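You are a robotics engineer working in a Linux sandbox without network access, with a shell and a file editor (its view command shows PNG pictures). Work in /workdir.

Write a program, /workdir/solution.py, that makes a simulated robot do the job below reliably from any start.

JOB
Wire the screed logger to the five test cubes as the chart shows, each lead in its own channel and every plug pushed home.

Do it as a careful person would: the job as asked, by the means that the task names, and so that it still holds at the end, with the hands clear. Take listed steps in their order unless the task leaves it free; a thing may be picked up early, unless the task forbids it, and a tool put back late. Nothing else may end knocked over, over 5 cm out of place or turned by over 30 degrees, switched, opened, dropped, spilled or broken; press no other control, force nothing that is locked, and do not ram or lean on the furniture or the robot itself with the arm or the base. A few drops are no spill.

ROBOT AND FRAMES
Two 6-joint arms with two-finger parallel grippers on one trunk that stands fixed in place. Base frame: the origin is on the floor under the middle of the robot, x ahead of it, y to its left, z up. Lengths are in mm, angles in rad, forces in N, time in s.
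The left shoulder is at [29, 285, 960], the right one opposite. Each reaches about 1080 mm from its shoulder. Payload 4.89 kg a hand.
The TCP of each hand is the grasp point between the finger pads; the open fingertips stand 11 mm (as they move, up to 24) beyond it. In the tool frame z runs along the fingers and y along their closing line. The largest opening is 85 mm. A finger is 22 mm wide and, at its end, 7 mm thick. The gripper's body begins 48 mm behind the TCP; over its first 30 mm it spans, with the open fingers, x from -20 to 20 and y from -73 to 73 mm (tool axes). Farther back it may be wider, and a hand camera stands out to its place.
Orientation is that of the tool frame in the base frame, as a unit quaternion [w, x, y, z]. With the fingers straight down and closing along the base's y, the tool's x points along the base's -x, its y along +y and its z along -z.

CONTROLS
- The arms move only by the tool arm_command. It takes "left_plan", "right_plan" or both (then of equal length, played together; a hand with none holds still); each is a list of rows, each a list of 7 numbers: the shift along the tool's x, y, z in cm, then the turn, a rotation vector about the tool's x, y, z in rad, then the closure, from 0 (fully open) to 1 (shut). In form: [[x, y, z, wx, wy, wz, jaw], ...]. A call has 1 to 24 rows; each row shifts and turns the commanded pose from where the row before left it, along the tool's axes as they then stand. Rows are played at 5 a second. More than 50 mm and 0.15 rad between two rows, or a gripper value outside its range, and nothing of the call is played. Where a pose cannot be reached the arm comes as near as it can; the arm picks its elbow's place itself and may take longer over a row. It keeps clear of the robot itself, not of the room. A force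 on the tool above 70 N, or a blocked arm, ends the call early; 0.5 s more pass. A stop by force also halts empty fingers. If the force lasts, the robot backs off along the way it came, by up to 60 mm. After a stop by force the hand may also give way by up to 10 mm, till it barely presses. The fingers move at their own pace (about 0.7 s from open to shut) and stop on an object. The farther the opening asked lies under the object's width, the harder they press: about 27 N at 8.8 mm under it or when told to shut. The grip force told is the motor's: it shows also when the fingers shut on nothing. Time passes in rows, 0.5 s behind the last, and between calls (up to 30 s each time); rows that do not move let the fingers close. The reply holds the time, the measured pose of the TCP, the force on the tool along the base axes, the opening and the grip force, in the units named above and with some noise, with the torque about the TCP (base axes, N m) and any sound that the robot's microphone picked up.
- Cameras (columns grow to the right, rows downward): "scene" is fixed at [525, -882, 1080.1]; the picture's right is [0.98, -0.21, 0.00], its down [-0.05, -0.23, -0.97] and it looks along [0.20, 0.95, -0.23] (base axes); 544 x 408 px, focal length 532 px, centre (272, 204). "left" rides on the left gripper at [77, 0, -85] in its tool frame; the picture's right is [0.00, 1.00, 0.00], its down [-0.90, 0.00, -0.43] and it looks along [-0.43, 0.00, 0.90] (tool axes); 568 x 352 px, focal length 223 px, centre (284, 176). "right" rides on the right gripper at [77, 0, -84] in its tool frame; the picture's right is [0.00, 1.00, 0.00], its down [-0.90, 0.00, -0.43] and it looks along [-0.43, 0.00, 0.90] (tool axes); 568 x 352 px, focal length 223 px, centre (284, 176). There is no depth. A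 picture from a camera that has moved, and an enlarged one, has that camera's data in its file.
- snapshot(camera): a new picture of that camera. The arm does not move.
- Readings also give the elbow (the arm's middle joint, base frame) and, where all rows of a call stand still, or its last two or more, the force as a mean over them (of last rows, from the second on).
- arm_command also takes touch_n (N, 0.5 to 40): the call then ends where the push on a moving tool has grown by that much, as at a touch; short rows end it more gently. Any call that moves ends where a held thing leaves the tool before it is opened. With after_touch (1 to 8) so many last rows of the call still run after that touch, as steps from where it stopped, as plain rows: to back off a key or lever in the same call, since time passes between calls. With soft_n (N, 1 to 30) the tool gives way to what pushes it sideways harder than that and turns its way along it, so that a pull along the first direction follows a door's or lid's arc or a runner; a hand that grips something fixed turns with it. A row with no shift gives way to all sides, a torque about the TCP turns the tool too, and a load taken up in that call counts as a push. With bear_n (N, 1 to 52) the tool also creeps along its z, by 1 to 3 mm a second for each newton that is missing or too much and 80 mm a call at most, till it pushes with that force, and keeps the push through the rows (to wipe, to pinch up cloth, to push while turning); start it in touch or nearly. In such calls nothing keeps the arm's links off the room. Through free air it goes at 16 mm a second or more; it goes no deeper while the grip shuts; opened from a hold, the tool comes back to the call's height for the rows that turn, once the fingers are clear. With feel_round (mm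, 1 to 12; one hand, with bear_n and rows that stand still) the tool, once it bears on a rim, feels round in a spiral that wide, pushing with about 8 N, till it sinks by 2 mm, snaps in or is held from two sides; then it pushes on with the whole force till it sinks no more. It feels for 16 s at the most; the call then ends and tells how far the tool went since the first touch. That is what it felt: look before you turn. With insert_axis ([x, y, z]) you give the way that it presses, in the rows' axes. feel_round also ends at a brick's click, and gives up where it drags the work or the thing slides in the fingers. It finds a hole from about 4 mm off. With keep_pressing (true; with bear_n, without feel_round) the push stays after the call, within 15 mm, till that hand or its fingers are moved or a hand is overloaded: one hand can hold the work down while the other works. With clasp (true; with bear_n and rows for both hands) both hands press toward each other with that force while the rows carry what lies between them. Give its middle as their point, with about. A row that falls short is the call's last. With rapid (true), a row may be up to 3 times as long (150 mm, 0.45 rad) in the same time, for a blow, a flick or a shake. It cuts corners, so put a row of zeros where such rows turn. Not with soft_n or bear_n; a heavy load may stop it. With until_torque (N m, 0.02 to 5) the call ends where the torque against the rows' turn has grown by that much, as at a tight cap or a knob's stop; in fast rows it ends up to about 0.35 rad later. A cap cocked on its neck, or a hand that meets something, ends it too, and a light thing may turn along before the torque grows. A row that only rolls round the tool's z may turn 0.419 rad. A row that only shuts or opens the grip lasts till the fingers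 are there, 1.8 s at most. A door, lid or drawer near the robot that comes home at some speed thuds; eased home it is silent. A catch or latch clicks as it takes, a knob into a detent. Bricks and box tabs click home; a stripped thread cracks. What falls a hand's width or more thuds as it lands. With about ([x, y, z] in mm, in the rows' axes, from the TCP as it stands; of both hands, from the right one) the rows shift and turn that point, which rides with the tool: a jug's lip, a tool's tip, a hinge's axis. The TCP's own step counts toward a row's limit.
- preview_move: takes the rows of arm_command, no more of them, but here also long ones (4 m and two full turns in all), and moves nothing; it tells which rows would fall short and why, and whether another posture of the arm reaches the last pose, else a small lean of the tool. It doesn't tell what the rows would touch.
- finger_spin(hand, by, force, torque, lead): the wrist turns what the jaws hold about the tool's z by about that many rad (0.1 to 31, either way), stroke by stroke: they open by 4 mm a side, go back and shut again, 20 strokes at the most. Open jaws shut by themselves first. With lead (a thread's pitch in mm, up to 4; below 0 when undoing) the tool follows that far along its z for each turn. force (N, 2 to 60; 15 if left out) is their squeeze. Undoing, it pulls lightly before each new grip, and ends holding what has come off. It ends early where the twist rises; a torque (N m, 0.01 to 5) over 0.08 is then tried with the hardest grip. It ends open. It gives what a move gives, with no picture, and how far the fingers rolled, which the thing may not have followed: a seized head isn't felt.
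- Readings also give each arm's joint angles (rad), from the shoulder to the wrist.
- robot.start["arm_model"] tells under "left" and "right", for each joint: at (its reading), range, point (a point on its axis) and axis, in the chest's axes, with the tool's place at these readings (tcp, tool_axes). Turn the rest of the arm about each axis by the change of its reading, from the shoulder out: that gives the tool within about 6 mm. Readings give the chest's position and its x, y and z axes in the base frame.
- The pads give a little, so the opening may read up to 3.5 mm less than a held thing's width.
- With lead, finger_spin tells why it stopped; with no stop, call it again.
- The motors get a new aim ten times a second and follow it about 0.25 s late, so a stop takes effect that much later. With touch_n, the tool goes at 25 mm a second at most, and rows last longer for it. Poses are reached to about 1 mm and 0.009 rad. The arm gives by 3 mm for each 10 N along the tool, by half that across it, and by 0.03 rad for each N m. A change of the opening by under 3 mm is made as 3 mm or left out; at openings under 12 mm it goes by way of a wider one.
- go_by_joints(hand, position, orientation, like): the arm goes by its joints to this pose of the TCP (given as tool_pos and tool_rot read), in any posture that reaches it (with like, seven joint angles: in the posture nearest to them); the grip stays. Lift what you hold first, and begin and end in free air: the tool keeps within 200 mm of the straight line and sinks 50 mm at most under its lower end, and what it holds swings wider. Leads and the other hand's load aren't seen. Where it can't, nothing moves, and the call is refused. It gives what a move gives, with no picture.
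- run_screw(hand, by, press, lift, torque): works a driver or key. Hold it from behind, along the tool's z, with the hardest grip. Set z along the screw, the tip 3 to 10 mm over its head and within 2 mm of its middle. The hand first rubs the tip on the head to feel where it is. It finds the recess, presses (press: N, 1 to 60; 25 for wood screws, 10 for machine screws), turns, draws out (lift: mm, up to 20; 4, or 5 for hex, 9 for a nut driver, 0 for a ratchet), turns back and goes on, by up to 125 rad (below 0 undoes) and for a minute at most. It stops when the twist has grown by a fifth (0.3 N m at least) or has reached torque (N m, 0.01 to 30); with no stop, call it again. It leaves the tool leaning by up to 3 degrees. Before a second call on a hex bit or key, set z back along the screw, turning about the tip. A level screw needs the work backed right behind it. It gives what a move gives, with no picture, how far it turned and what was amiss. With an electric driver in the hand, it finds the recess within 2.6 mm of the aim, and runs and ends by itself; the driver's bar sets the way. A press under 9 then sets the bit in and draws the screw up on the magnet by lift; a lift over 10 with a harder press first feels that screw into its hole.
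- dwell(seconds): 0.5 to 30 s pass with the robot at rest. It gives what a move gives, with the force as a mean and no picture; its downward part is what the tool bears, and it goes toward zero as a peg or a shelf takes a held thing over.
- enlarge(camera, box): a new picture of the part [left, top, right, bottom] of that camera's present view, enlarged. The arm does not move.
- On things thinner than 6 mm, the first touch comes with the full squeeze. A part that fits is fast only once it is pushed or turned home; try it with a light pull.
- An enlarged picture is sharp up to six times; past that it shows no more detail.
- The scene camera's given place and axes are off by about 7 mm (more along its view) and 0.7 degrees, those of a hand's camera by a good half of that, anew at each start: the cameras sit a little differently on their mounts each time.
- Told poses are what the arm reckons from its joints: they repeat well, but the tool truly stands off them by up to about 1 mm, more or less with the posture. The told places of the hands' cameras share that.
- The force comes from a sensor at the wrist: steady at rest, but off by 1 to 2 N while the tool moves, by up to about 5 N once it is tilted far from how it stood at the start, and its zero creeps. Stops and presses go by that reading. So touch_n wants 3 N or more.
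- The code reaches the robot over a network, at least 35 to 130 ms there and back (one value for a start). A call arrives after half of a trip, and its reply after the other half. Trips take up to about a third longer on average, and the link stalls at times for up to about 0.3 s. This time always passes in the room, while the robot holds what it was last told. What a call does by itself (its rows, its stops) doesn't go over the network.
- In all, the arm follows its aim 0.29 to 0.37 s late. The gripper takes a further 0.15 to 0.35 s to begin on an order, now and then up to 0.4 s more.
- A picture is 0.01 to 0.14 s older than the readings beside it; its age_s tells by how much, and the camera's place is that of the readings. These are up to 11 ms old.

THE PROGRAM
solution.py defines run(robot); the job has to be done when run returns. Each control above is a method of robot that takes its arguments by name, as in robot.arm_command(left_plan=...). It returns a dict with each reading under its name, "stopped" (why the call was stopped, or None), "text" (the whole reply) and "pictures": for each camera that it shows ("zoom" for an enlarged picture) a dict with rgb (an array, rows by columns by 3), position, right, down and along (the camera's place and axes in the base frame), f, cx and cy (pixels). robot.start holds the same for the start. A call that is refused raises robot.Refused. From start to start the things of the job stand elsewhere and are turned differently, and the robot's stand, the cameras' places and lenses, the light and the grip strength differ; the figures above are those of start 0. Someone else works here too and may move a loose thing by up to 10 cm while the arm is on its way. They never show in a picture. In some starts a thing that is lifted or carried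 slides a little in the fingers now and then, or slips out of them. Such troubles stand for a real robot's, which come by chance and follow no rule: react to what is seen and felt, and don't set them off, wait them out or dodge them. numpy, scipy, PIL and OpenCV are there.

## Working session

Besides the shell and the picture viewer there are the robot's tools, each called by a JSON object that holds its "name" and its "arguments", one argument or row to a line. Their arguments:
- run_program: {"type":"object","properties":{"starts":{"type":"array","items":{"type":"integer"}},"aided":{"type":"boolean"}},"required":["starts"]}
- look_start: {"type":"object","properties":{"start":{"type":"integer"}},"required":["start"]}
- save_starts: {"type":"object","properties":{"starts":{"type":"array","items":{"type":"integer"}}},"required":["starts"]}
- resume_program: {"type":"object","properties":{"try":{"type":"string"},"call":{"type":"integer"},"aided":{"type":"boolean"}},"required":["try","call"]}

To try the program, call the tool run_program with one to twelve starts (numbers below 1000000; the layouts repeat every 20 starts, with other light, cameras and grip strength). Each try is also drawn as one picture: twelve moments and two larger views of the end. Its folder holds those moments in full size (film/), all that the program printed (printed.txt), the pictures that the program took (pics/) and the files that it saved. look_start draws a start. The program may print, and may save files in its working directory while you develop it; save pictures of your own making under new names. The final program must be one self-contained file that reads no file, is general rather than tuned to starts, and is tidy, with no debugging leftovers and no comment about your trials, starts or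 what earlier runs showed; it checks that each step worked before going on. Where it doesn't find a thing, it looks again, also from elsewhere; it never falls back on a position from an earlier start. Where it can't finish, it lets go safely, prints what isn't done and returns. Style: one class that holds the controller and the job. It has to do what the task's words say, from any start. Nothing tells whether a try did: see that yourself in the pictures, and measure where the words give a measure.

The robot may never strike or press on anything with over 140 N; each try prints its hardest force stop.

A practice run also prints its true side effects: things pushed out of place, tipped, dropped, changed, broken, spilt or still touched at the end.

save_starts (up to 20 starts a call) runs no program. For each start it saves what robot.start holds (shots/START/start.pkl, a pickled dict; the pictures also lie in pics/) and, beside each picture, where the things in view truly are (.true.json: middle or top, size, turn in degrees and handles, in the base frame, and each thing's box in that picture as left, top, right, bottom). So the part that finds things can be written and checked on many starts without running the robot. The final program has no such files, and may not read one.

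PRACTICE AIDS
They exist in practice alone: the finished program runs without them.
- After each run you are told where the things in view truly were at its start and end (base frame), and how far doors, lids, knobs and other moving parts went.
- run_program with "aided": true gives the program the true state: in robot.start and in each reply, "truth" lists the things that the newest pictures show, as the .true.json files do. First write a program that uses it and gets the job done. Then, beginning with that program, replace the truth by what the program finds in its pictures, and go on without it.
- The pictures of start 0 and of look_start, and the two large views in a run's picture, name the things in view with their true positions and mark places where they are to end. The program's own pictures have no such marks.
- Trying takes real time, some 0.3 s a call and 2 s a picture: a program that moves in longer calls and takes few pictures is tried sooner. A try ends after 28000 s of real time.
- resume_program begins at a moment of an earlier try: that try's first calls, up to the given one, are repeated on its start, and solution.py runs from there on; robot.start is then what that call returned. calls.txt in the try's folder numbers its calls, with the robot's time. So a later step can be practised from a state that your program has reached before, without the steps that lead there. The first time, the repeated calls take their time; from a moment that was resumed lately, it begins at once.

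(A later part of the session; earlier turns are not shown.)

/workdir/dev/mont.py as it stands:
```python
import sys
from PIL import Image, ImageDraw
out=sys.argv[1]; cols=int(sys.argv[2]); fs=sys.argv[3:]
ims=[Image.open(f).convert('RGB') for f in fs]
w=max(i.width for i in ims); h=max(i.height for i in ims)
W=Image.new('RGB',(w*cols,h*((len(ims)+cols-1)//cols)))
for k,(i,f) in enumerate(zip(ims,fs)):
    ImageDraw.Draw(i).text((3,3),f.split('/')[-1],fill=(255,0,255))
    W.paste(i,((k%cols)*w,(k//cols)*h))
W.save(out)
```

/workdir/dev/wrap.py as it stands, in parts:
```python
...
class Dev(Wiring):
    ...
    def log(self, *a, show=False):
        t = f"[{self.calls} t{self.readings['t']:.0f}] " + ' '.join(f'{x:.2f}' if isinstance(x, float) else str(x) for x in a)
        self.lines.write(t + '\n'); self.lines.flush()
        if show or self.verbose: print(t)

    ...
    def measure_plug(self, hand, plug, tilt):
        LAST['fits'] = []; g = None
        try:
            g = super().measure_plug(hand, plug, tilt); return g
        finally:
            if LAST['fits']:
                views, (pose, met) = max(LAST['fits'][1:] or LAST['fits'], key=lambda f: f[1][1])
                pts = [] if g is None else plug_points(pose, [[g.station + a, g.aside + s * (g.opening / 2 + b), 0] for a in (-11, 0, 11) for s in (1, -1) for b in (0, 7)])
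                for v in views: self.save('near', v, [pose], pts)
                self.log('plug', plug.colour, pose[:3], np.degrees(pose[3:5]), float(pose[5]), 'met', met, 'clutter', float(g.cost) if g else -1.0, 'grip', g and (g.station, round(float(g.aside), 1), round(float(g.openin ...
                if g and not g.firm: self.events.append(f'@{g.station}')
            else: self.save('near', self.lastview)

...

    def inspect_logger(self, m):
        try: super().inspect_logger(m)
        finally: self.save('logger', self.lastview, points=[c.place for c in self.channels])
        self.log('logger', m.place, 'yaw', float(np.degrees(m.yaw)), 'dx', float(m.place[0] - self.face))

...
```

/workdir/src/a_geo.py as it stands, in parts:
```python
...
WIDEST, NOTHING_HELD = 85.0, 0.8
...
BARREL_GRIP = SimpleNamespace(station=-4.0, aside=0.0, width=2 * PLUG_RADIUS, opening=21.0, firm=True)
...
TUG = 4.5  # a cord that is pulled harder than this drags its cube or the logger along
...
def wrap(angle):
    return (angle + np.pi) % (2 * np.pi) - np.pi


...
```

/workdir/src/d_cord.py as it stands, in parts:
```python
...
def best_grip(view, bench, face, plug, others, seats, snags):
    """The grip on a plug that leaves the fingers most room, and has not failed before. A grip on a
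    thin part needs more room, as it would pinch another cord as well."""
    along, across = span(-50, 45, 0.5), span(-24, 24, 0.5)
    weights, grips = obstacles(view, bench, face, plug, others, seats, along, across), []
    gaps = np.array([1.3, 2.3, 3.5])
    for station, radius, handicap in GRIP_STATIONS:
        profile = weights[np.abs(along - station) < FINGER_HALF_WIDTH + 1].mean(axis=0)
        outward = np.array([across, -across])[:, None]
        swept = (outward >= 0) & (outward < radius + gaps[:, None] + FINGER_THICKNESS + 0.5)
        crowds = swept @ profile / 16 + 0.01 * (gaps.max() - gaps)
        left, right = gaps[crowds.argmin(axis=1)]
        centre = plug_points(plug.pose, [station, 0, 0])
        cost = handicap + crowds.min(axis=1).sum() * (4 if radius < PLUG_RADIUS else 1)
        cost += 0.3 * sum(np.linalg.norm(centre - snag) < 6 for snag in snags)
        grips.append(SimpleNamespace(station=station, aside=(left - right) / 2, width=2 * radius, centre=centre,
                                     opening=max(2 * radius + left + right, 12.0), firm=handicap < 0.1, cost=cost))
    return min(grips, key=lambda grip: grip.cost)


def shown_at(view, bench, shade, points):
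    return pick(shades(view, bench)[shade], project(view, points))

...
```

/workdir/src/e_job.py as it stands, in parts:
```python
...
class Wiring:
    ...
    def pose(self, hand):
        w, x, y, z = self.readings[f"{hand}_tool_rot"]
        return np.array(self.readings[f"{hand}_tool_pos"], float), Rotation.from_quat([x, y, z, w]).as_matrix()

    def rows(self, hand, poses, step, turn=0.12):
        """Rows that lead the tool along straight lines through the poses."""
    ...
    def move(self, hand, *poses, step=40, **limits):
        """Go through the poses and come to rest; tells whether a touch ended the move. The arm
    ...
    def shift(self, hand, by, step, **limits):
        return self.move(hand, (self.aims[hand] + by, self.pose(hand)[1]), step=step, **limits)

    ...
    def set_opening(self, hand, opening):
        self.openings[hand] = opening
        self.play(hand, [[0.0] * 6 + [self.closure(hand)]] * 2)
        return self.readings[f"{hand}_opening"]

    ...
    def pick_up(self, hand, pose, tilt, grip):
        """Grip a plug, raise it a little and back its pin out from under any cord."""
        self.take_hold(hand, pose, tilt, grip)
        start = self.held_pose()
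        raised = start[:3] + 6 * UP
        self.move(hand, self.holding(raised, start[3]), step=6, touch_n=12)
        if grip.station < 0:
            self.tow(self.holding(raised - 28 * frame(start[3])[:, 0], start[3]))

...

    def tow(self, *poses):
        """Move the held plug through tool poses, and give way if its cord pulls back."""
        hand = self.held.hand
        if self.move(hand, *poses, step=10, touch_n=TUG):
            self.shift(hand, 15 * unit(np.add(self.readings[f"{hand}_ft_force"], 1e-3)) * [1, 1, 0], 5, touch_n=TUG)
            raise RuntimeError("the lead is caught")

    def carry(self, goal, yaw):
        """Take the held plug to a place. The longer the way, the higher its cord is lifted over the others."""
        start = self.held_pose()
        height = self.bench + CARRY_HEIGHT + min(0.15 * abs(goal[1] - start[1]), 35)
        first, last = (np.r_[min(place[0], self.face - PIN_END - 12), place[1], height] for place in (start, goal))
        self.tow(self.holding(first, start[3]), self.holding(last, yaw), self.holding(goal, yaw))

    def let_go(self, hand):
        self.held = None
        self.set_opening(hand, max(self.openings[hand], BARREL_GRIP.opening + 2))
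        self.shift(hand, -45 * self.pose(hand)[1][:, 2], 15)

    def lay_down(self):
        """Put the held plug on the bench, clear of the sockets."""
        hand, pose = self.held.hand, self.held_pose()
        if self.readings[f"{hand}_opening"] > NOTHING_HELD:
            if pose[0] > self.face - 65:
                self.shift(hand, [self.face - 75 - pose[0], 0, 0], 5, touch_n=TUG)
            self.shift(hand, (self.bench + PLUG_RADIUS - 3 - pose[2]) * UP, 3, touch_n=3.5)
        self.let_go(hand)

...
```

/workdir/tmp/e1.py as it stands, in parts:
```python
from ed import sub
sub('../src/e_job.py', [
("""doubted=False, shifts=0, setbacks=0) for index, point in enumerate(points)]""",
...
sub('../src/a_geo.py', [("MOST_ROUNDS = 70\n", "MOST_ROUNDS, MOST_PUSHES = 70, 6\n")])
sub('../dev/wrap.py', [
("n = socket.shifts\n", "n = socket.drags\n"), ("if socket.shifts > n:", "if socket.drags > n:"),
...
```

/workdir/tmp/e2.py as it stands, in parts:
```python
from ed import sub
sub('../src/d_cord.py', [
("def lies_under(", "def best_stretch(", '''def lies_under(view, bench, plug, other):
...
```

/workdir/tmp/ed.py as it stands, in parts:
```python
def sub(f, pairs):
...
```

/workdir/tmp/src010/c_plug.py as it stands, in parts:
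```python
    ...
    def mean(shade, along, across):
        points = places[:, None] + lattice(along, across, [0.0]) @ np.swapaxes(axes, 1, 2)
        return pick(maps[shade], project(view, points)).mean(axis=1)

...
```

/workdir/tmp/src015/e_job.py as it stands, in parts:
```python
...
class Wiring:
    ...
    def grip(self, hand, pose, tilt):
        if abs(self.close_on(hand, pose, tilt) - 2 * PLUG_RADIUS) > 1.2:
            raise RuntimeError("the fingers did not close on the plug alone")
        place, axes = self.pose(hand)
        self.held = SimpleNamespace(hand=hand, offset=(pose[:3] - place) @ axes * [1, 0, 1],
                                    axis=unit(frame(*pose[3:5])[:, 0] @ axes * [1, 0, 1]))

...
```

View /workdir/tmp/m.png

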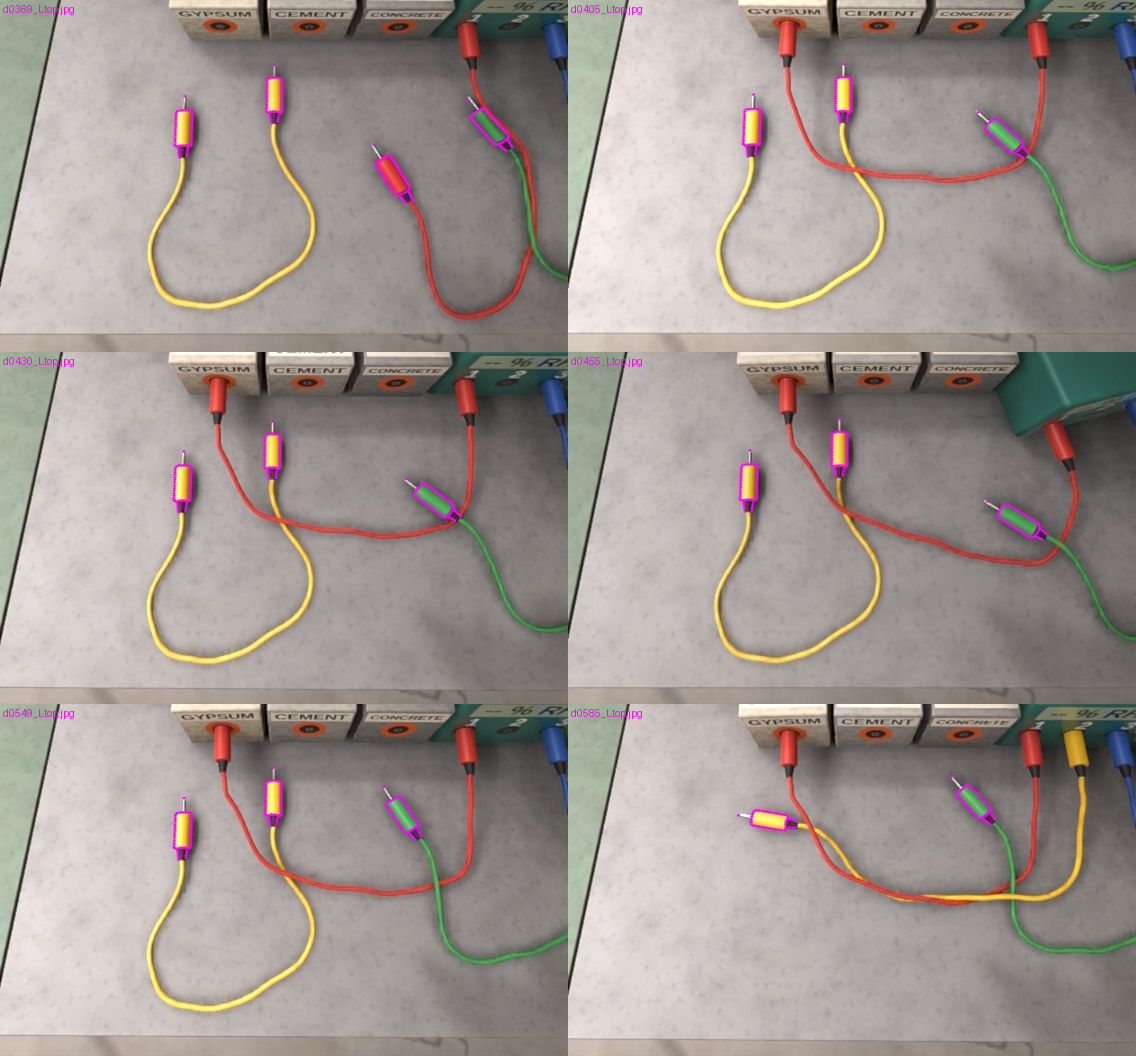

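```bash
cd /workdir; cp -r src tmp/src034; grep -E '^ *(44[2-8])\b' runs/034_start319/calls.txt | cut -c1-200; cat > solution.py <<'E'
import numpy as np, cv2
from scipy.spatial.transform import Rotation
def run(robot):
    r = robot.start
    def shot(n):
        a = np.asarray(robot.enlarge(camera='left', box=[134, 100, 434, 286])['pictures']['zoom']['rgb'], np.uint8)[::-1, ::-1]
        b = np.asarray(robot.snapshot(camera='left')['pictures']['left']['rgb'], np.uint8)[::-1, ::-1]
        cv2.imwrite(f'p{n}a.jpg', a[..., ::-1]); cv2.imwrite(f'p{n}b.jpg', b[..., ::-1])
    shot(0)
    for n in range(1, 5):
        r = robot.arm_command(left_plan=[[0, 0, -1.0, 0, 0, 0, 1 - 23 / 85]] * 2 + [[0, 0, 0, 0, 0, 0, 1 - 23 / 85]] * 2)
        print(r['left_tool_pos'], r['left_ft_force'], r['left_opening'], [l for l in r['text'].splitlines() if l.startswith('heard')])
        shot(n)
E
```

```text
442 809.5 s arm_command
443 810.9 s arm_command
444 812.3 s arm_command
445 813.8 s arm_command
446 815.4 s arm_command
447 818.9 s arm_command
448 821.5 s arm_command
```

{"name": "resume_program", "arguments": {
  "try": "034_start319",
  "call": 445
}}

```text
start 319: the program ran to its end; ended at 821 s after 14 calls; force stops 0; side effects: ml red lead is still touched; ml green lead is still touched; picture: runs/035_start319/film.png
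truly, at the start (base frame, mm): red lead middle [658.0, 91.0, 744.0]; red plug middle [753.0, 131.0, 747.0], turned -84.0 degrees; red plug middle [759.0, 70.0, 747.0], turned -84.0 degrees; yellow lead middle [683.0, 186.0, 743.0]; yellow plug middle [760.0, 254.0, 747.0], turned -66.0 degrees; yellow plug middle [785.0, 199.0, 747.0], turned -65.0 degrees; blue lead middle [629.0, -214.0, 742.0]; blue plug middle [731.0, -230.0, 747.0], turned -116.0 degrees; blue plug middle [704.0, -283.0, 747.0], turned -116.0 degrees; green lead middle [678.0, 16.0, 744.0]; green plug middle [780.0, 20.0, 747.0], turned -104.0 degrees; green plug middle [767.0, -38.0, 747.0], turned -105.0 degrees; white lead middle [617.0, -172.0, 743.0]; white plug middle [700.0, -105.0, 747.0], turned -69.0 degrees; white plug middle [715.0, -162.0, 747.0], turned -67.0 degrees; leveller cube middle [873.0, -176.0, 775.0], turned -90.0 degrees
truly, at the end (base frame, mm): red lead middle [745.0, 113.0, 797.0]; red plug middle [826.0, 251.0, 775.0], turned -88.0 degrees; red plug middle [812.0, 30.0, 776.0], turned -84.0 degrees; yellow lead middle [671.0, 237.0, 743.0]; yellow plug middle [755.0, 283.0, 747.0], turned -87.0 degrees; yellow plug middle [784.0, 204.0, 747.0], turned -90.0 degrees; blue lead middle [730.0, -151.0, 762.0]; blue plug middle [819.0, -46.0, 775.0], turned -85.0 degrees; green lead middle [694.0, -60.0, 780.0]; green plug middle [728.0, 54.0, 815.0], turned -31.0 degrees; green plug middle [822.0, -83.0, 775.0], turned -85.0 degrees; white lead middle [729.0, -151.0, 756.0]; white plug middle [825.0, -121.0, 775.0], turned -85.0 degrees; white plug middle [826.0, -176.0, 775.0], turned -90.0 degrees; screed logger middle [867.0, -41.0, 785.0], turned -85.0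 degrees; concrete cube middle [873.0, 96.0, 775.0], turned -90.0 degrees
[715.0, 47.4, 788.5] [-0.2, 0.0, -2.2] 23.7 []
[712.4, 43.7, 808.1] [1.1, 0.1, -2.3] 23.7 []
[710.1, 41.8, 826.9] [4.0, 1.2, -4.0] 23.7 []
[706.8, 37.8, 845.7] [2.7, 1.5, -4.8] 23.7 []
```

```bash
cd /workdir; dev/build.sh quiet; python dev/mont.py tmp/m.png 2 runs/035_start319/p{0,1,2,4}a.jpg; ls runs/035_start319/ runs/035_start319/film
```

```text
1665 lines
runs/035_start319/:
calls.txt
film
film.png
p0a.jpg
p0b.jpg
p1a.jpg
p1b.jpg
p2a.jpg
p2b.jpg
p3a.jpg
p3b.jpg
p4a.jpg
p4b.jpg
pics
printed.txt
solution.py

runs/035_start319/film:
00_0s.png
01_37s.png
02_60s.png
03_98s.png
04_142s.png
05_206s.png
06_259s.png
07_362s.png
08_498s.png
09_654s.png
10_728s.png
11_821s.png
```

View /workdir/tmp/m.png

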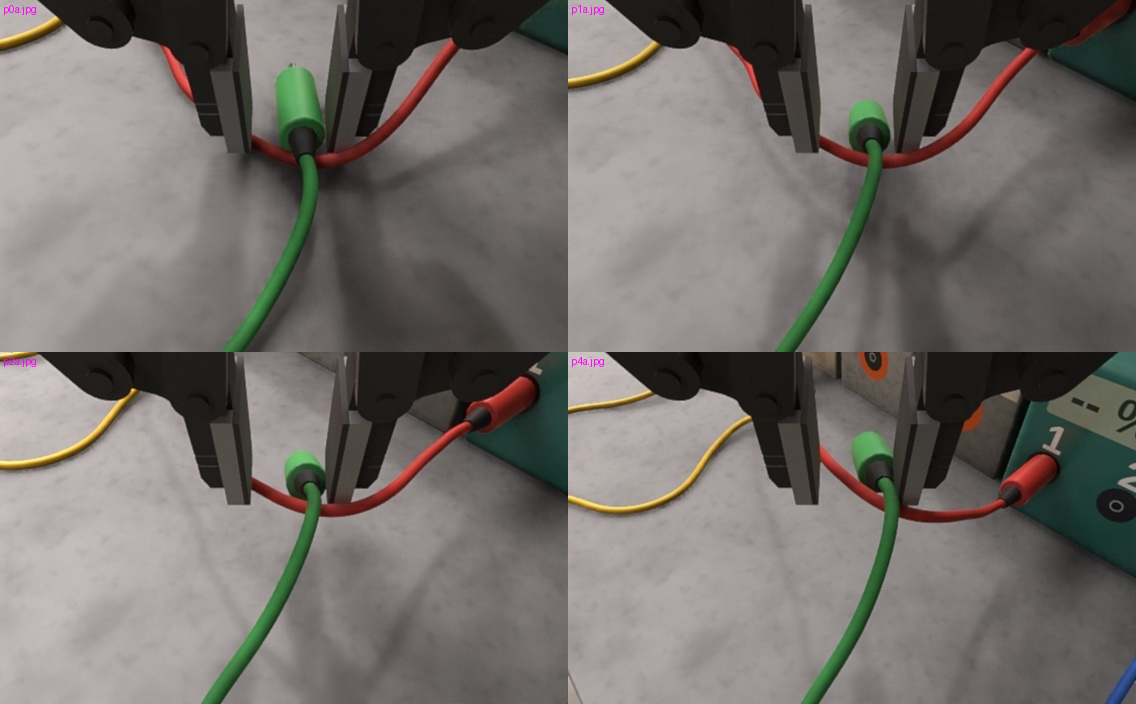

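```bash
cd /workdir; grep -E '^   (43[7-9]|44[0-3]) ' runs/034_start319/log.txt | cut -c1-170; echo; grep -l 'lead is caught' runs/0{2,3}*/log.txt | tr '\n' ' '; echo; grep -c 'thud' runs/0{2,3}*/log.txt | grep -v ':0'; for f in $(grep -l 'lead is caught' runs/0{23,25,32,34}*/log.txt | grep -v 257); do echo $f; grep -B3 'lead is caught' $f | cut -c1-130; done
```

```text
   437 t800.2 left n=7 {'touch_n': 5} pos [732.4, 58.6, 785.4] F [-1.2, 0.2, -0.6] op 20.3  
   438 t801.4 left n=2 {} pos [732.6, 58.8, 784.6] F [-0.9, -0.2, -0.8] op 20.3  
   439 t805.0 left n=14 {'touch_n': 3.5} pos [735.0, 61.1, 767.3] F [-0.1, 0.3, 1.0] op 20.3  
   440 t806.7 left n=2 {} pos [734.8, 61.1, 766.8] F [-1.3, -0.6, 0.5] op 14.1  
   441 t807.9 left n=2 {'touch_n': 12} pos [734.4, 60.6, 772.5] F [-1.1, 0.1, -2.1] op 14.1  
   442 t809.5 left n=4 {'touch_n': 4.5} pos [726.0, 50.1, 773.1] F [-0.8, 0.1, -1.4] op 14.1 stopped in row 3 (left hand): the force on the tool changed  
   443 t810.9 left n=3 {'touch_n': 4.5} pos [719.6, 51.6, 772.7] F [2.4, 0.4, -0.2] op 14.1  

runs/023_start209/log.txt runs/025_start216/log.txt runs/025_start219/log.txt runs/025_start239/log.txt runs/026_start216/log.txt runs/027_start216/log.txt runs/032_start257/log.txt runs/034_start319/log.txt 
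runs/032_start257/log.txt:1
runs/034_start319/log.txt:1
runs/023_start209/log.txt
   329 t586.0 left n=4 {'touch_n': 4.5} pos [784.6, -76.2, 772.4] F [1.3, -1.1, 0.3] op 13.9  
   331 t595.0 left n=33 {'touch_n': 4.5} pos [824.0, 43.5, 843.8] F [1.6, -3.1, -1.1] op 13.9 stopped in row 23 (left hand): the f
   332 t596.5 left n=4 {'touch_n': 4.5} pos [830.0, 31.3, 845.3] F [0.3, -0.9, 0.2] op 13.9  
[332 t596] SETBACK Setback: the lead is caught.
--
[1007 t1559] SETBACK Not done: the red lead is not home in its channel.
[1007 t1559] SETBACK Not done: the yellow lead is not home in its channel.
[1007 t1559] SETBACK Not done: the green lead is not home in its channel.
[1007 t1559] END hehhheeehe wR bL gL >yR rL >wL bR wL !lead is caught.! socke !was not found.! socke !was not found.! socke !was n
runs/025_start216/log.txt
   441 t806.4 left n=2 {'touch_n': 12} pos [799.9, 144.8, 773.0] F [0.0, -0.4, 0.1] op 4.8  
   442 t807.6 left n=4 {'touch_n': 4.5} pos [796.4, 145.0, 773.9] F [2.0, -0.8, 0.9] op 5.3 stopped in row 2 (left hand): the forc
   443 t809.1 left n=4 {'touch_n': 4.5} pos [807.9, 139.6, 772.5] F [-2.1, -0.2, -1.1] op 5.3  
[443 t809] SETBACK Setback: the lead is caught.
--
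   468 t852.8 left n=2 {'touch_n': 12} pos [800.5, 139.4, 773.2] F [-0.2, -0.8, -0.5] op 6.0  
   469 t854.1 left n=4 {'touch_n': 4.5} pos [796.8, 140.7, 773.6] F [2.3, -0.6, 1.5] op 6.0 stopped in row 2 (left hand): the forc
   470 t855.6 left n=4 {'touch_n': 4.5} pos [808.3, 137.4, 772.2] F [-1.9, -0.4, -1.2] op 6.0  
[470 t856] SETBACK Setback: the lead is caught.
--
   597 t1080.3 left n=2 {'touch_n': 12} pos [808.5, 137.2, 771.4] F [-0.3, -0.3, -0.6] op 7.9  
   598 t1081.5 left n=4 {'touch_n': 4.5} pos [804.1, 139.3, 772.9] F [0.2, 0.0, 0.1] op 7.9 stopped in row 2 (left hand): the forc
   599 t1083.1 left n=4 {'touch_n': 4.5} pos [816.5, 138.6, 771.6] F [-3.0, -0.5, -1.6] op 7.9  
[599 t1083] SETBACK Setback: the lead is caught.
--
   624 t1127.6 left n=2 {'touch_n': 12} pos [801.0, 139.1, 771.3] F [-0.3, -0.3, -0.5] op 6.5  
   625 t1128.8 left n=4 {'touch_n': 4.5} pos [796.3, 141.6, 771.6] F [0.9, -0.6, 0.5] op 6.5 stopped in row 2 (left hand): the for
   626 t1130.3 left n=4 {'touch_n': 4.5} pos [807.2, 133.1, 771.4] F [-1.7, -0.6, -1.2] op 6.5  
[626 t1130] SETBACK Setback: the lead is caught.
--
[834 t1499] spot gL [818.  198.6] 0.50
   835 t1501.7 left n=19 {'touch_n': 4.5} pos [795.7, 141.3, 812.5] F [1.8, -0.9, -1.2] op 14.4 stopped in row 6 (left hand): the 
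   836 t1503.2 left n=4 {'touch_n': 4.5} pos [806.2, 135.9, 813.3] F [-1.4, -0.2, 0.6] op 14.4  
[836 t1503] SETBACK Setback: the lead is caught.
--
      socket blue home met 0.70 like 0.84 gap -0.1
      socket green home met 0.71 like 0.76 gap 0.0
      socket white home met 0.78 like 0.82 gap 0.3
[976 t1758] END hhhhhhhhhh wL gR rR bL wR bR rL >gL !push it aside.! yR yL gL @-34 !lead is caught.! gL @-34 !lead is caught.! gL 
runs/025_start219/log.txt
   598 t1043.7 left n=3 {'touch_n': 12} pos [742.6, 93.9, 772.9] F [-0.9, 0.7, -2.2] op 3.6  
   599 t1045.0 left n=4 {'touch_n': 4.5} pos [736.8, 92.7, 774.1] F [-0.7, 0.2, -1.7] op 3.2 stopped in row 2 (left hand): the for
   600 t1046.3 left n=3 {'touch_n': 4.5} pos [733.8, 94.5, 774.7] F [2.5, 0.4, -1.2] op 4.4 stopped in row 3 (left hand): the forc
[600 t1046] SETBACK Setback: the lead is caught.
--
   676 t1179.0 left n=2 {'touch_n': 12} pos [751.9, 97.0, 771.8] F [-1.0, 0.1, -2.5] op 8.1  
   677 t1180.6 left n=4 {'touch_n': 4.5} pos [738.5, 94.1, 771.9] F [-1.0, 0.0, -1.9] op 8.1 stopped in row 3 (left hand): the for
   678 t1181.9 left n=3 {'touch_n': 4.5} pos [735.2, 94.8, 773.0] F [0.2, 0.4, -1.7] op 8.1 stopped in row 3 (left hand): the forc
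[678 t1182] SETBACK Setback: the lead is caught.
--
      socket blue home met 0.71 like 0.79 gap -0.7
      socket green home met 0.71 like 0.77 gap -0.8
      socket white home met 0.89 like 0.61 gap -0.5
[790 t1375] END hhhhhhhhhh >bL wR wL gR bL bR gL >rR !be made out.! >rR @-34 rR @19 !the way down.! yR rL yL !push it aside.! yL @
runs/025_start239/log.txt
   391 t686.0 left n=6 {'touch_n': 12} pos [784.0, 116.6, 780.7] F [-0.9, 0.9, 0.7] op 14.1  
   392 t687.9 left n=4 {'touch_n': 4.5} pos [776.8, 94.2, 779.9] F [-3.5, 0.3, 0.4] op 14.1 stopped in row 4 (left hand): the forc
   393 t689.4 left n=4 {'touch_n': 4.5} pos [763.2, 96.0, 779.8] F [-0.9, 0.4, 0.7] op 14.1  
[393 t689] SETBACK Setback: the lead is caught.
--
      socket blue home met 0.71 like 0.82 gap -0.8
      socket green home met 0.70 like 0.75 gap -0.8
      socket white home met 0.92 like 0.84 gap -0.4
[583 t1046] END hhhhhhhhhh >bL wR wL gR bL bR gL >rR !be made out.! >rR @31 rR !the plug alone.! rR @-14 !lead is caught.! socke s
runs/034_start319/log.txt
   416 t764.0 left n=2 {'touch_n': 12} pos [741.6, 61.2, 772.1] F [-1.1, 0.0, -2.0] op 13.6  
   417 t766.1 left n=4 {'touch_n': 4.5} pos [725.1, 44.1, 771.8] F [0.7, 0.6, -0.8] op 13.6 stopped in row 4 (left hand): the forc
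   418 t767.6 left n=4 {'touch_n': 4.5} pos [733.3, 51.8, 771.6] F [-0.8, -0.1, -1.6] op 13.6  
[418 t768] SETBACK Setback: the lead is caught.
--
   441 t807.9 left n=2 {'touch_n': 12} pos [734.4, 60.6, 772.5] F [-1.1, 0.1, -2.1] op 14.1  
   442 t809.5 left n=4 {'touch_n': 4.5} pos [726.0, 50.1, 773.1] F [-0.8, 0.1, -1.4] op 14.1 stopped in row 3 (left hand): the for
   443 t810.9 left n=3 {'touch_n': 4.5} pos [719.6, 51.6, 772.7] F [2.4, 0.4, -0.2] op 14.1  
[443 t811] SETBACK Setback: the lead is caught.
--
      socket blue home met 0.67 like 0.81 gap -0.8
      socket green home met 0.76 like 0.74 gap -0.4
      socket white home met 0.84 like 0.80 gap 0.3
[654 t1201] END hhhhhhhhhh >bL wR wL gR bL bR >gL rR >yL rL gL !lead is caught.! gL !lead is caught.! socke sockh socke sockh sock
```

```bash
cd /workdir; cat > solution.py <<'E'
import numpy as np, cv2
def run(robot):
    c = 1 - 23 / 85
    def shot(n):
        a = np.asarray(robot.enlarge(camera='left', box=[134, 100, 434, 286])['pictures']['zoom']['rgb'], np.uint8)[::-1, ::-1]
        cv2.imwrite(f'p{n}a.jpg', a[..., ::-1])
    def go(rows, **k):
        r = robot.arm_command(left_plan=rows + [[0] * 6 + [rows[-1][6]]], **k)
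        print(r['left_tool_pos'], r['left_ft_force'], r['left_opening'], (r['stopped'] or '')[:30], [l for l in r['text'].splitlines() if l.startswith('heard')])
    go([[0, 0, -1.5, 0, 0, 0, c]] * 7, touch_n=4.5); shot(0)
    go([[0, 0, 0, 0, 0, 0, 0.0]] * 2); shot(1)
    go([[-1.0, 0, 0, 0, 0, 0, 0.0]] * 3); shot(2)
    go([[0, 0, -1.5, 0, 0, 0, 0.0]] * 3, touch_n=4.5); shot(3)
E
```

```text
(no output)
```

{"name": "resume_program", "arguments": {
  "try": "034_start319",
  "call": 445
}}

```text
start 319: the program ran to its end; ended at 824 s after 8 calls; force stops 0; side effects: none; picture: runs/036_start319/film.png
truly, at the start (base frame, mm): red lead middle [658.0, 91.0, 744.0]; red plug middle [753.0, 131.0, 747.0], turned -84.0 degrees; red plug middle [759.0, 70.0, 747.0], turned -84.0 degrees; yellow lead middle [683.0, 186.0, 743.0]; yellow plug middle [760.0, 254.0, 747.0], turned -66.0 degrees; yellow plug middle [785.0, 199.0, 747.0], turned -65.0 degrees; blue lead middle [629.0, -214.0, 742.0]; blue plug middle [731.0, -230.0, 747.0], turned -116.0 degrees; blue plug middle [704.0, -283.0, 747.0], turned -116.0 degrees; green lead middle [678.0, 16.0, 744.0]; green plug middle [780.0, 20.0, 747.0], turned -104.0 degrees; green plug middle [767.0, -38.0, 747.0], turned -105.0 degrees; white lead middle [617.0, -172.0, 743.0]; white plug middle [700.0, -105.0, 747.0], turned -69.0 degrees; white plug middle [715.0, -162.0, 747.0], turned -67.0 degrees; leveller cube middle [873.0, -176.0, 775.0], turned -90.0 degrees
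truly, at the end (base frame, mm): red lead middle [738.0, 135.0, 753.0]; red plug middle [826.0, 251.0, 775.0], turned -89.0 degrees; red plug middle [824.0, 35.0, 775.0], turned -90.0 degrees; yellow lead middle [670.0, 237.0, 743.0]; yellow plug middle [755.0, 283.0, 747.0], turned -87.0 degrees; yellow plug middle [784.0, 204.0, 747.0], turned -90.0 degrees; blue lead middle [734.0, -146.0, 762.0]; blue plug middle [825.0, -41.0, 775.0], turned -89.0 degrees; blue plug middle [826.0, -254.0, 775.0], turned -90.0 degrees; green lead middle [697.0, -55.0, 753.0]; green plug middle [740.0, 56.0, 750.0], turned -39.0 degrees; green plug middle [825.0, -79.0, 775.0], turned -89.0 degrees; white lead middle [730.0, -147.0, 756.0]; white plug middle [826.0, -117.0, 775.0], turned -89.0 degrees; white plug middle [826.0, -176.0, 775.0], turned -90.0 degrees; concrete cube middle [873.0, 96.0, 775.0], turned -90.0 degrees
[711.0, 42.0, 821.2] [0.9, 0.4, -1.9] 23.7 stopped in row 5 (left hand):  []
[709.9, 41.7, 821.2] [0.0, 0.0, -1.6] 85.1  []
[728.5, 64.2, 828.4] [-1.0, -0.5, -1.7] 85.1  []
[722.6, 56.1, 871.9] [-0.5, 0.6, -1.8] 85.1  []
```

```bash
cd /workdir; dev/build.sh quiet; python dev/mont.py tmp/m.png 2 runs/036_start319/p{0,1,2,3}a.jpg
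```

```text
1665 lines
```

View /workdir/tmp/m.png

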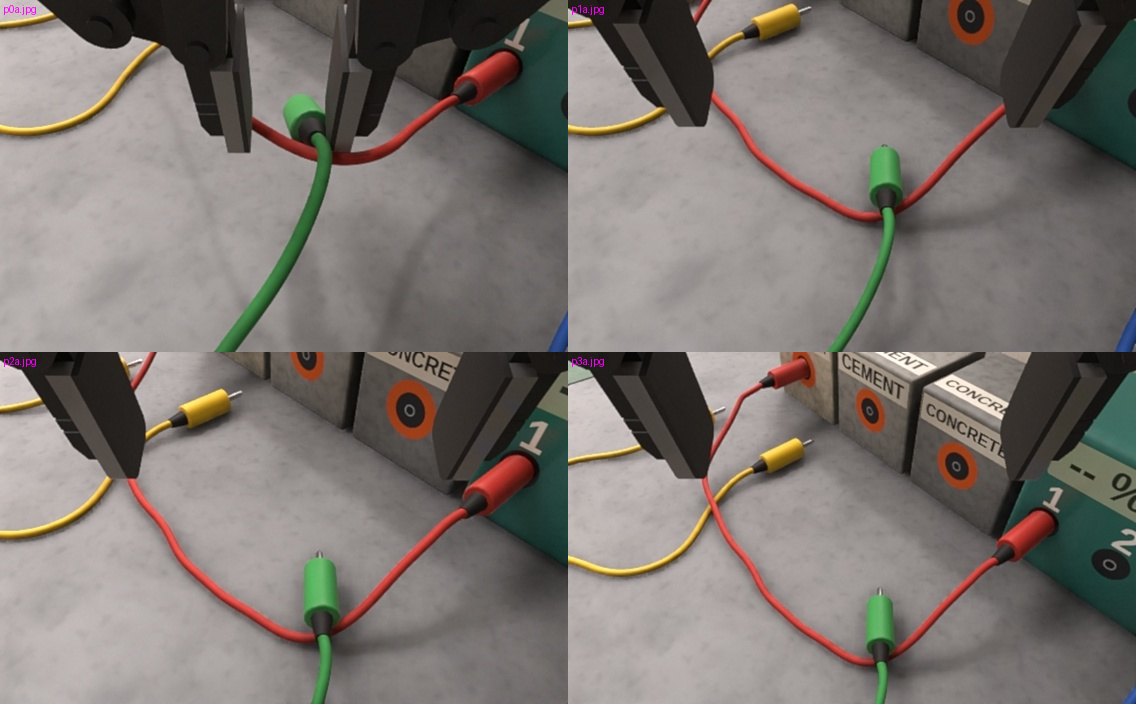

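```bash
cd /workdir/tmp; cat > e3.py <<'E'
from ed import sub
sub('../src/d_cord.py', [
("""    gaps = np.array([1.3, 2.3, 3.5])
""", """    gaps, hemmed = np.array([1.3, 2.3, 3.5]), weights[along > 5][:, np.abs(across) < 12].mean() > 0.03
"""),
("""firm=handicap < 0.1, cost=cost))
    return min(grips, key=lambda grip: grip.cost)


def shown_at""", """firm=handicap < 0.1,
                                     back_out=hemmed and station < 0, cost=cost))
    return min(grips, key=lambda grip: grip.cost)


def shown_at"""),
])
sub('../src/e_job.py', [
('''        """Grip a plug, raise it a little and back its pin out from under any cord."""''',
 '''        """Grip a plug, raise it a little and, where need be, back its pin out from under a cord."""'''),
("        if grip.station < 0:\n", "        if grip.back_out:\n"),
("    def tow(self, *poses):", "    def carry(", '''    def tow(self, *poses):
        """Move the held plug through tool poses, and go a little way back if a cord pulls at it."""
        hand, start = self.held.hand, self.aims[self.held.hand]
        if self.move(hand, *poses, step=10, touch_n=TUG):
            back = (start - self.aims[hand]) * [1, 1, 0]
            self.shift(hand, back * 18 / max(np.linalg.norm(back), 18), 5)
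            raise RuntimeError("the lead is caught")

'''),
("    def let_go(self, hand):", "    def lay_down(", '''    def let_go(self, hand):
        """Open the fingers and draw them up; they spread wide to shed a cord that clings to them."""
        self.held, up = None, -self.pose(hand)[1][:, 2]
        self.set_opening(hand, max(self.openings[hand], BARREL_GRIP.opening + 2))
        self.shift(hand, 45 * up, 15)
        if self.shift(hand, 50 * up, 10, touch_n=3.5):
            self.set_opening(hand, WIDEST)

'''),
])
sub('../dev/wrap.py', [
("round(float(g.opening), 1)), 'true'", "round(float(g.opening), 1), bool(g.back_out)), 'true'"),
("    def inspect_logger(self, m):", """    def let_go(self, hand):
        super().let_go(hand)
        if self.openings[hand] == WIDEST: self.log('SHED'); self.events.append('SHED')

    def inspect_logger(self, m):"""),
])
E
python e3.py; cd ..; grep -A32 'ACT againrR' runs/034_start314/log.txt | cut -c1-150 | grep -v look | head -24; grep 'SOCKET' runs/034_start314/log.txt runs/034_start336/log.txt; dev/build.sh verbose 034_start319 405
```

```text
[377 t677] ACT againrR
   378 t681.4 left n=14 {} pos [561.6, 420.8, 1020.5] F [0.1, 0.9, 0.5] op 85.3  
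[379 t681] hand left 0.24 [818.8  35.6 774.4] 0.00 -> [831.3  35.6 774.4]
   380 t685.0 left n=14 {} pos [798.6, 36.8, 840.6] F [-0.4, 0.8, 0.7] op 21.6  
   381 t687.3 left n=5 {'touch_n': 5} pos [806.4, 36.5, 810.4] F [0.1, 0.3, 0.5] op 21.6  
   382 t688.4 left n=2 {} pos [806.3, 36.7, 809.1] F [0.2, 0.7, 0.2] op 21.6  
   383 t692.0 left n=14 {'touch_n': 3.5} pos [810.4, 36.3, 791.2] F [0.0, 1.0, 1.2] op 21.6  
   384 t693.7 left n=2 {} pos [810.3, 36.3, 791.2] F [-0.2, 0.6, 0.6] op 14.0  
[384 t694] grip miss(tool) [0.3 0.7 2.8] op 14.00 force 35.20
   385 t695.7 left n=6 {'touch_n': 28.0} pos [815.1, 36.1, 791.4] F [-6.9, 1.7, 2.2] op 14.0  heard: snap
   386 t697.0 left n=3 {'touch_n': 28.0} pos [815.7, 36.0, 791.5] F [-11.5, 2.9, 2.6] op 14.0  
   387 t698.2 left n=2 {} pos [815.6, 35.9, 791.4] F [-5.1, 2.4, 1.4] op 14.0  
   388 t700.0 left n=2 {} pos [815.6, 36.0, 791.4] F [-0.2, 1.6, 0.5] op 23.2  
   389 t701.7 left n=5 {} pos [806.7, 36.1, 835.3] F [0.4, 0.9, -0.3] op 23.2  
[389 t702] inserted red heard: snap
   390 t705.5 left n=15 {} pos [560.5, 419.1, 1021.9] F [0.3, 0.6, 0.3] op 23.2  
   391 t708.0 left n=9 {} pos [779.1, 197.7, 981.7] F [0.0, -0.2, -0.3] op 23.2  
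   392 t710.4 left n=2 {} pos [779.5, 197.5, 982.0] F [0.0, 0.2, -0.1] op 85.3  
   394 t713.0 left n=9 {} pos [561.1, 420.1, 1021.2] F [-0.3, 1.1, 0.4] op 85.3  
   395 t715.6 right n=9 {} pos [778.8, -198.0, 981.4] F [-0.6, 0.3, 0.4] op 85.3  
   396 t716.7 right n=2 {} pos [778.7, -198.2, 981.5] F [-0.4, 0.3, 0.2] op 85.3  
   398 t719.4 right n=9 {} pos [559.9, -419.7, 1021.1] F [0.8, -1.1, -1.1] op 85.3  
      socket red empty met 0.06 like -0.10 gap 4.0
      socket yellow empty met 0.10 like -0.00 gap 5.2
runs/034_start314/log.txt:[370 t664] SOCKET far red home -> proud 0.80 0.90 4.46
runs/034_start314/log.txt:[377 t677] SOCKET near red home -> proud 0.98 0.84 4.57
runs/034_start314/log.txt:[504 t929] SOCKET far blue home -> proud 0.81 0.85 0.21
runs/034_start314/log.txt:[510 t937] SOCKET near blue home -> home 0.95 0.75 -0.69
runs/034_start336/log.txt:[264 t464] SOCKET far green home -> proud 0.68 0.73 1.04
runs/034_start336/log.txt:[270 t472] SOCKET near green home -> home 0.95 0.71 -0.65
runs/034_start336/log.txt:[343 t621] SOCKET far green home -> proud 0.63 0.70 1.35
runs/034_start336/log.txt:[349 t628] SOCKET near green home -> home 0.95 0.71 -0.30
runs/034_start336/log.txt:[471 t862] SOCKET far green home -> proud 0.66 0.70 1.94
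runs/034_start336/log.txt:[477 t870] SOCKET near green home -> home 0.95 0.71 -0.16
{'face': 837.35, 'bench': 739.31, 'y0': -39.79, 'cubes': [[837.6, 252.2, 774.5], [837.5, 174.4, 774.5], [837.5, 96.3, 774.4], [837.4, -175.2, 774.3], [837.5, -253.3, 774.2]], 'errors': {'left': [2.6906, -2.6442, -2.2712, 0.0004, -0.0033, -0.003], 'right': [1.1972, 1.5157, -4.4856, 0.0031, 0.0005, 0.0029]}, 'state': 'heehhhehhh', 'yank': 0}
1674 lines
```

{"name": "resume_program", "arguments": {
  "try": "034_start319",
  "call": 405
}}

```text
start 319: the program ran to its end; ended at 1056 s after 165 calls; force stops 0; side effects: none; picture: runs/037_start319/film.png
truly, at the start (base frame, mm): red lead middle [658.0, 91.0, 744.0]; red plug middle [753.0, 131.0, 747.0], turned -84.0 degrees; red plug middle [759.0, 70.0, 747.0], turned -84.0 degrees; yellow lead middle [683.0, 186.0, 743.0]; yellow plug middle [760.0, 254.0, 747.0], turned -66.0 degrees; yellow plug middle [785.0, 199.0, 747.0], turned -65.0 degrees; blue lead middle [629.0, -214.0, 742.0]; blue plug middle [731.0, -230.0, 747.0], turned -116.0 degrees; blue plug middle [704.0, -283.0, 747.0], turned -116.0 degrees; green lead middle [678.0, 16.0, 744.0]; green plug middle [780.0, 20.0, 747.0], turned -104.0 degrees; green plug middle [767.0, -38.0, 747.0], turned -105.0 degrees; white lead middle [617.0, -172.0, 743.0]; white plug middle [700.0, -105.0, 747.0], turned -69.0 degrees; white plug middle [715.0, -162.0, 747.0], turned -67.0 degrees; leveller cube middle [873.0, -176.0, 775.0], turned -90.0 degrees
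truly, at the end (base frame, mm): red lead middle [737.0, 133.0, 757.0]; red plug middle [826.0, 251.0, 775.0], turned -89.0 degrees; red plug middle [826.0, 36.0, 775.0], turned -90.0 degrees; yellow lead middle [735.0, 95.0, 757.0]; yellow plug middle [826.0, 174.0, 775.0], turned -90.0 degrees; yellow plug middle [826.0, -2.0, 775.0], turned -90.0 degrees; blue lead middle [735.0, -146.0, 760.0]; blue plug middle [826.0, -41.0, 775.0], turned -89.0 degrees; blue plug middle [826.0, -254.0, 775.0], turned -90.0 degrees; green lead middle [732.0, 6.0, 755.0]; green plug middle [826.0, 95.0, 775.0], turned -90.0 degrees; green plug middle [826.0, -78.0, 775.0], turned -90.0 degrees; white lead middle [730.0, -147.0, 756.0]; white plug middle [826.0, -116.0, 775.0], turned -90.0 degrees; white plug middle [826.0, -176.0, 775.0], turned -90.0 degrees; dark stain pot middle [663.0, 565.0, 763.0], turned -90.0 degrees
[22 t784] grip miss(tool) [-0.3  0.1  2.1] op 13.60 force 41.20
[25 t792] held [-2.2  0.5 17. ] d [ 1.5  0.5 -2. ] ang [0.4 0.9] 1.01 met 0.88 1 true-est None
[28 t796] held [-1.5  1.  16.3] d [ 0.7  0.5 -0.7] ang [ 0.  -0.4] 1.00 met 0.87 1 true-est None
[28 t796] hole by [-0.  -0.2  7.2] vs survey [-2.   0.1  0.9] score 0.97
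[37 t814] inserted green heard: snap
[46 t830] state hehhhhehhh y1.00/0.00/3 y0.98/0.00/0
[46 t830] under 
[46 t830] ACT yR
[47 t830] hand left 0.24 [781.6 205.  746.3] 0.00 -> [830.4  -1.8 774.3]
[52 t838] plug yellow [781.6 205.  746.4] [0.5 1.4] 1.02 met 0.91 clutter 0.00 grip (-4, 0.0, 21.0, False) true None
[57 t848] grip miss(tool) [-1.2  0.1 -1. ] op 14.10 force 40.70
[61 t866] held [-0.9  0.6 20.6] d [ 1.8  0.6 -1.6] ang [-0.  -1.4] 1.01 met 0.93 1 true-est None
[64 t870] held [-0.1  0.7 19.7] d [ 0.8  0.1 -0.9] ang [-0.1 -0.2] 1.00 met 0.91 1 true-est None
[64 t870] hole by [0.  0.6 6. ] vs survey [-1.2  0.3  0.9] score 0.95
[73 t887] inserted yellow heard: snap
[82 t905] state hehhhhhhhh y0.98/0.10/81
[82 t905] under 
[82 t905] ACT yL
[83 t905] hand left 0.24 [774.1 272.4 746.3] 81.00 -> [830.5 174.4 774.5]
[88 t912] plug yellow [773.7 270.9 745.7] [82.   2.3] 1.01 met 0.81 clutter 0.17 grip (-4, 1.1, 18.8, False) true None
[90 t917] grip miss(tool) [ -0.5  -0.8 -23.7] op 18.90 force 0.10
[90 t917] SETBACK Setback: the fingers met something on the way down.
[102 t940] state hehhhhhhhh y0.92/0.18/81
[102 t940] under 
[102 t940] ACT yL
[103 t940] hand left 0.24 [776.1 271.3 746.3] 81.00 -> [830.5 174.4 774.5]
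[108 t947] plug yellow [774.1 269.9 747.8] [83.6 -4.8] 1.00 met 0.71 clutter 0.17 grip (12, 0.0, 21.0, False) true None
[112 t957] grip miss(tool) [-0.6 -0.3  1.1] op 14.10 force 41.00
[113 t959] spot yL [767.4 197.9] 0.52
[128 t993] state hehhhhhhhh y0.97/0.00/24
[128 t993] under 
[128 t993] ACT yL
[129 t993] hand left 0.24 [804.3 209.6 746.3] 24.00 -> [830.5 174.4 774.5]
[134 t1000] plug yellow [803.1 209.  748.6] [24.3 -6.6] 1.00 met 0.85 clutter 0.00 grip (-4, 0.0, 21.0, True) true None
[138 t1009] grip miss(tool) [-0.3 -0.1  2.1] op 13.60 force 40.90
[142 t1018] held [-1.8  0.9 17.5] d [ 1.7  0.9 -1.6] ang [ 0.6 -1.5] 1.01 met 0.86 1 true-est None
[145 t1022] held [-1.4  0.6 16.8] d [ 0.5 -0.3 -0.7] ang [-0.1 -0. ] 1.00 met 0.81 1 true-est None
[145 t1022] hole by [0.  0.6 5.7] vs survey [-2.   0.1  0.9] score 0.96
[154 t1040] inserted yellow heard: snap
[163 t1056] END hhhhhhhhhh gL yR yL !the way down.! yL @12 yL
```

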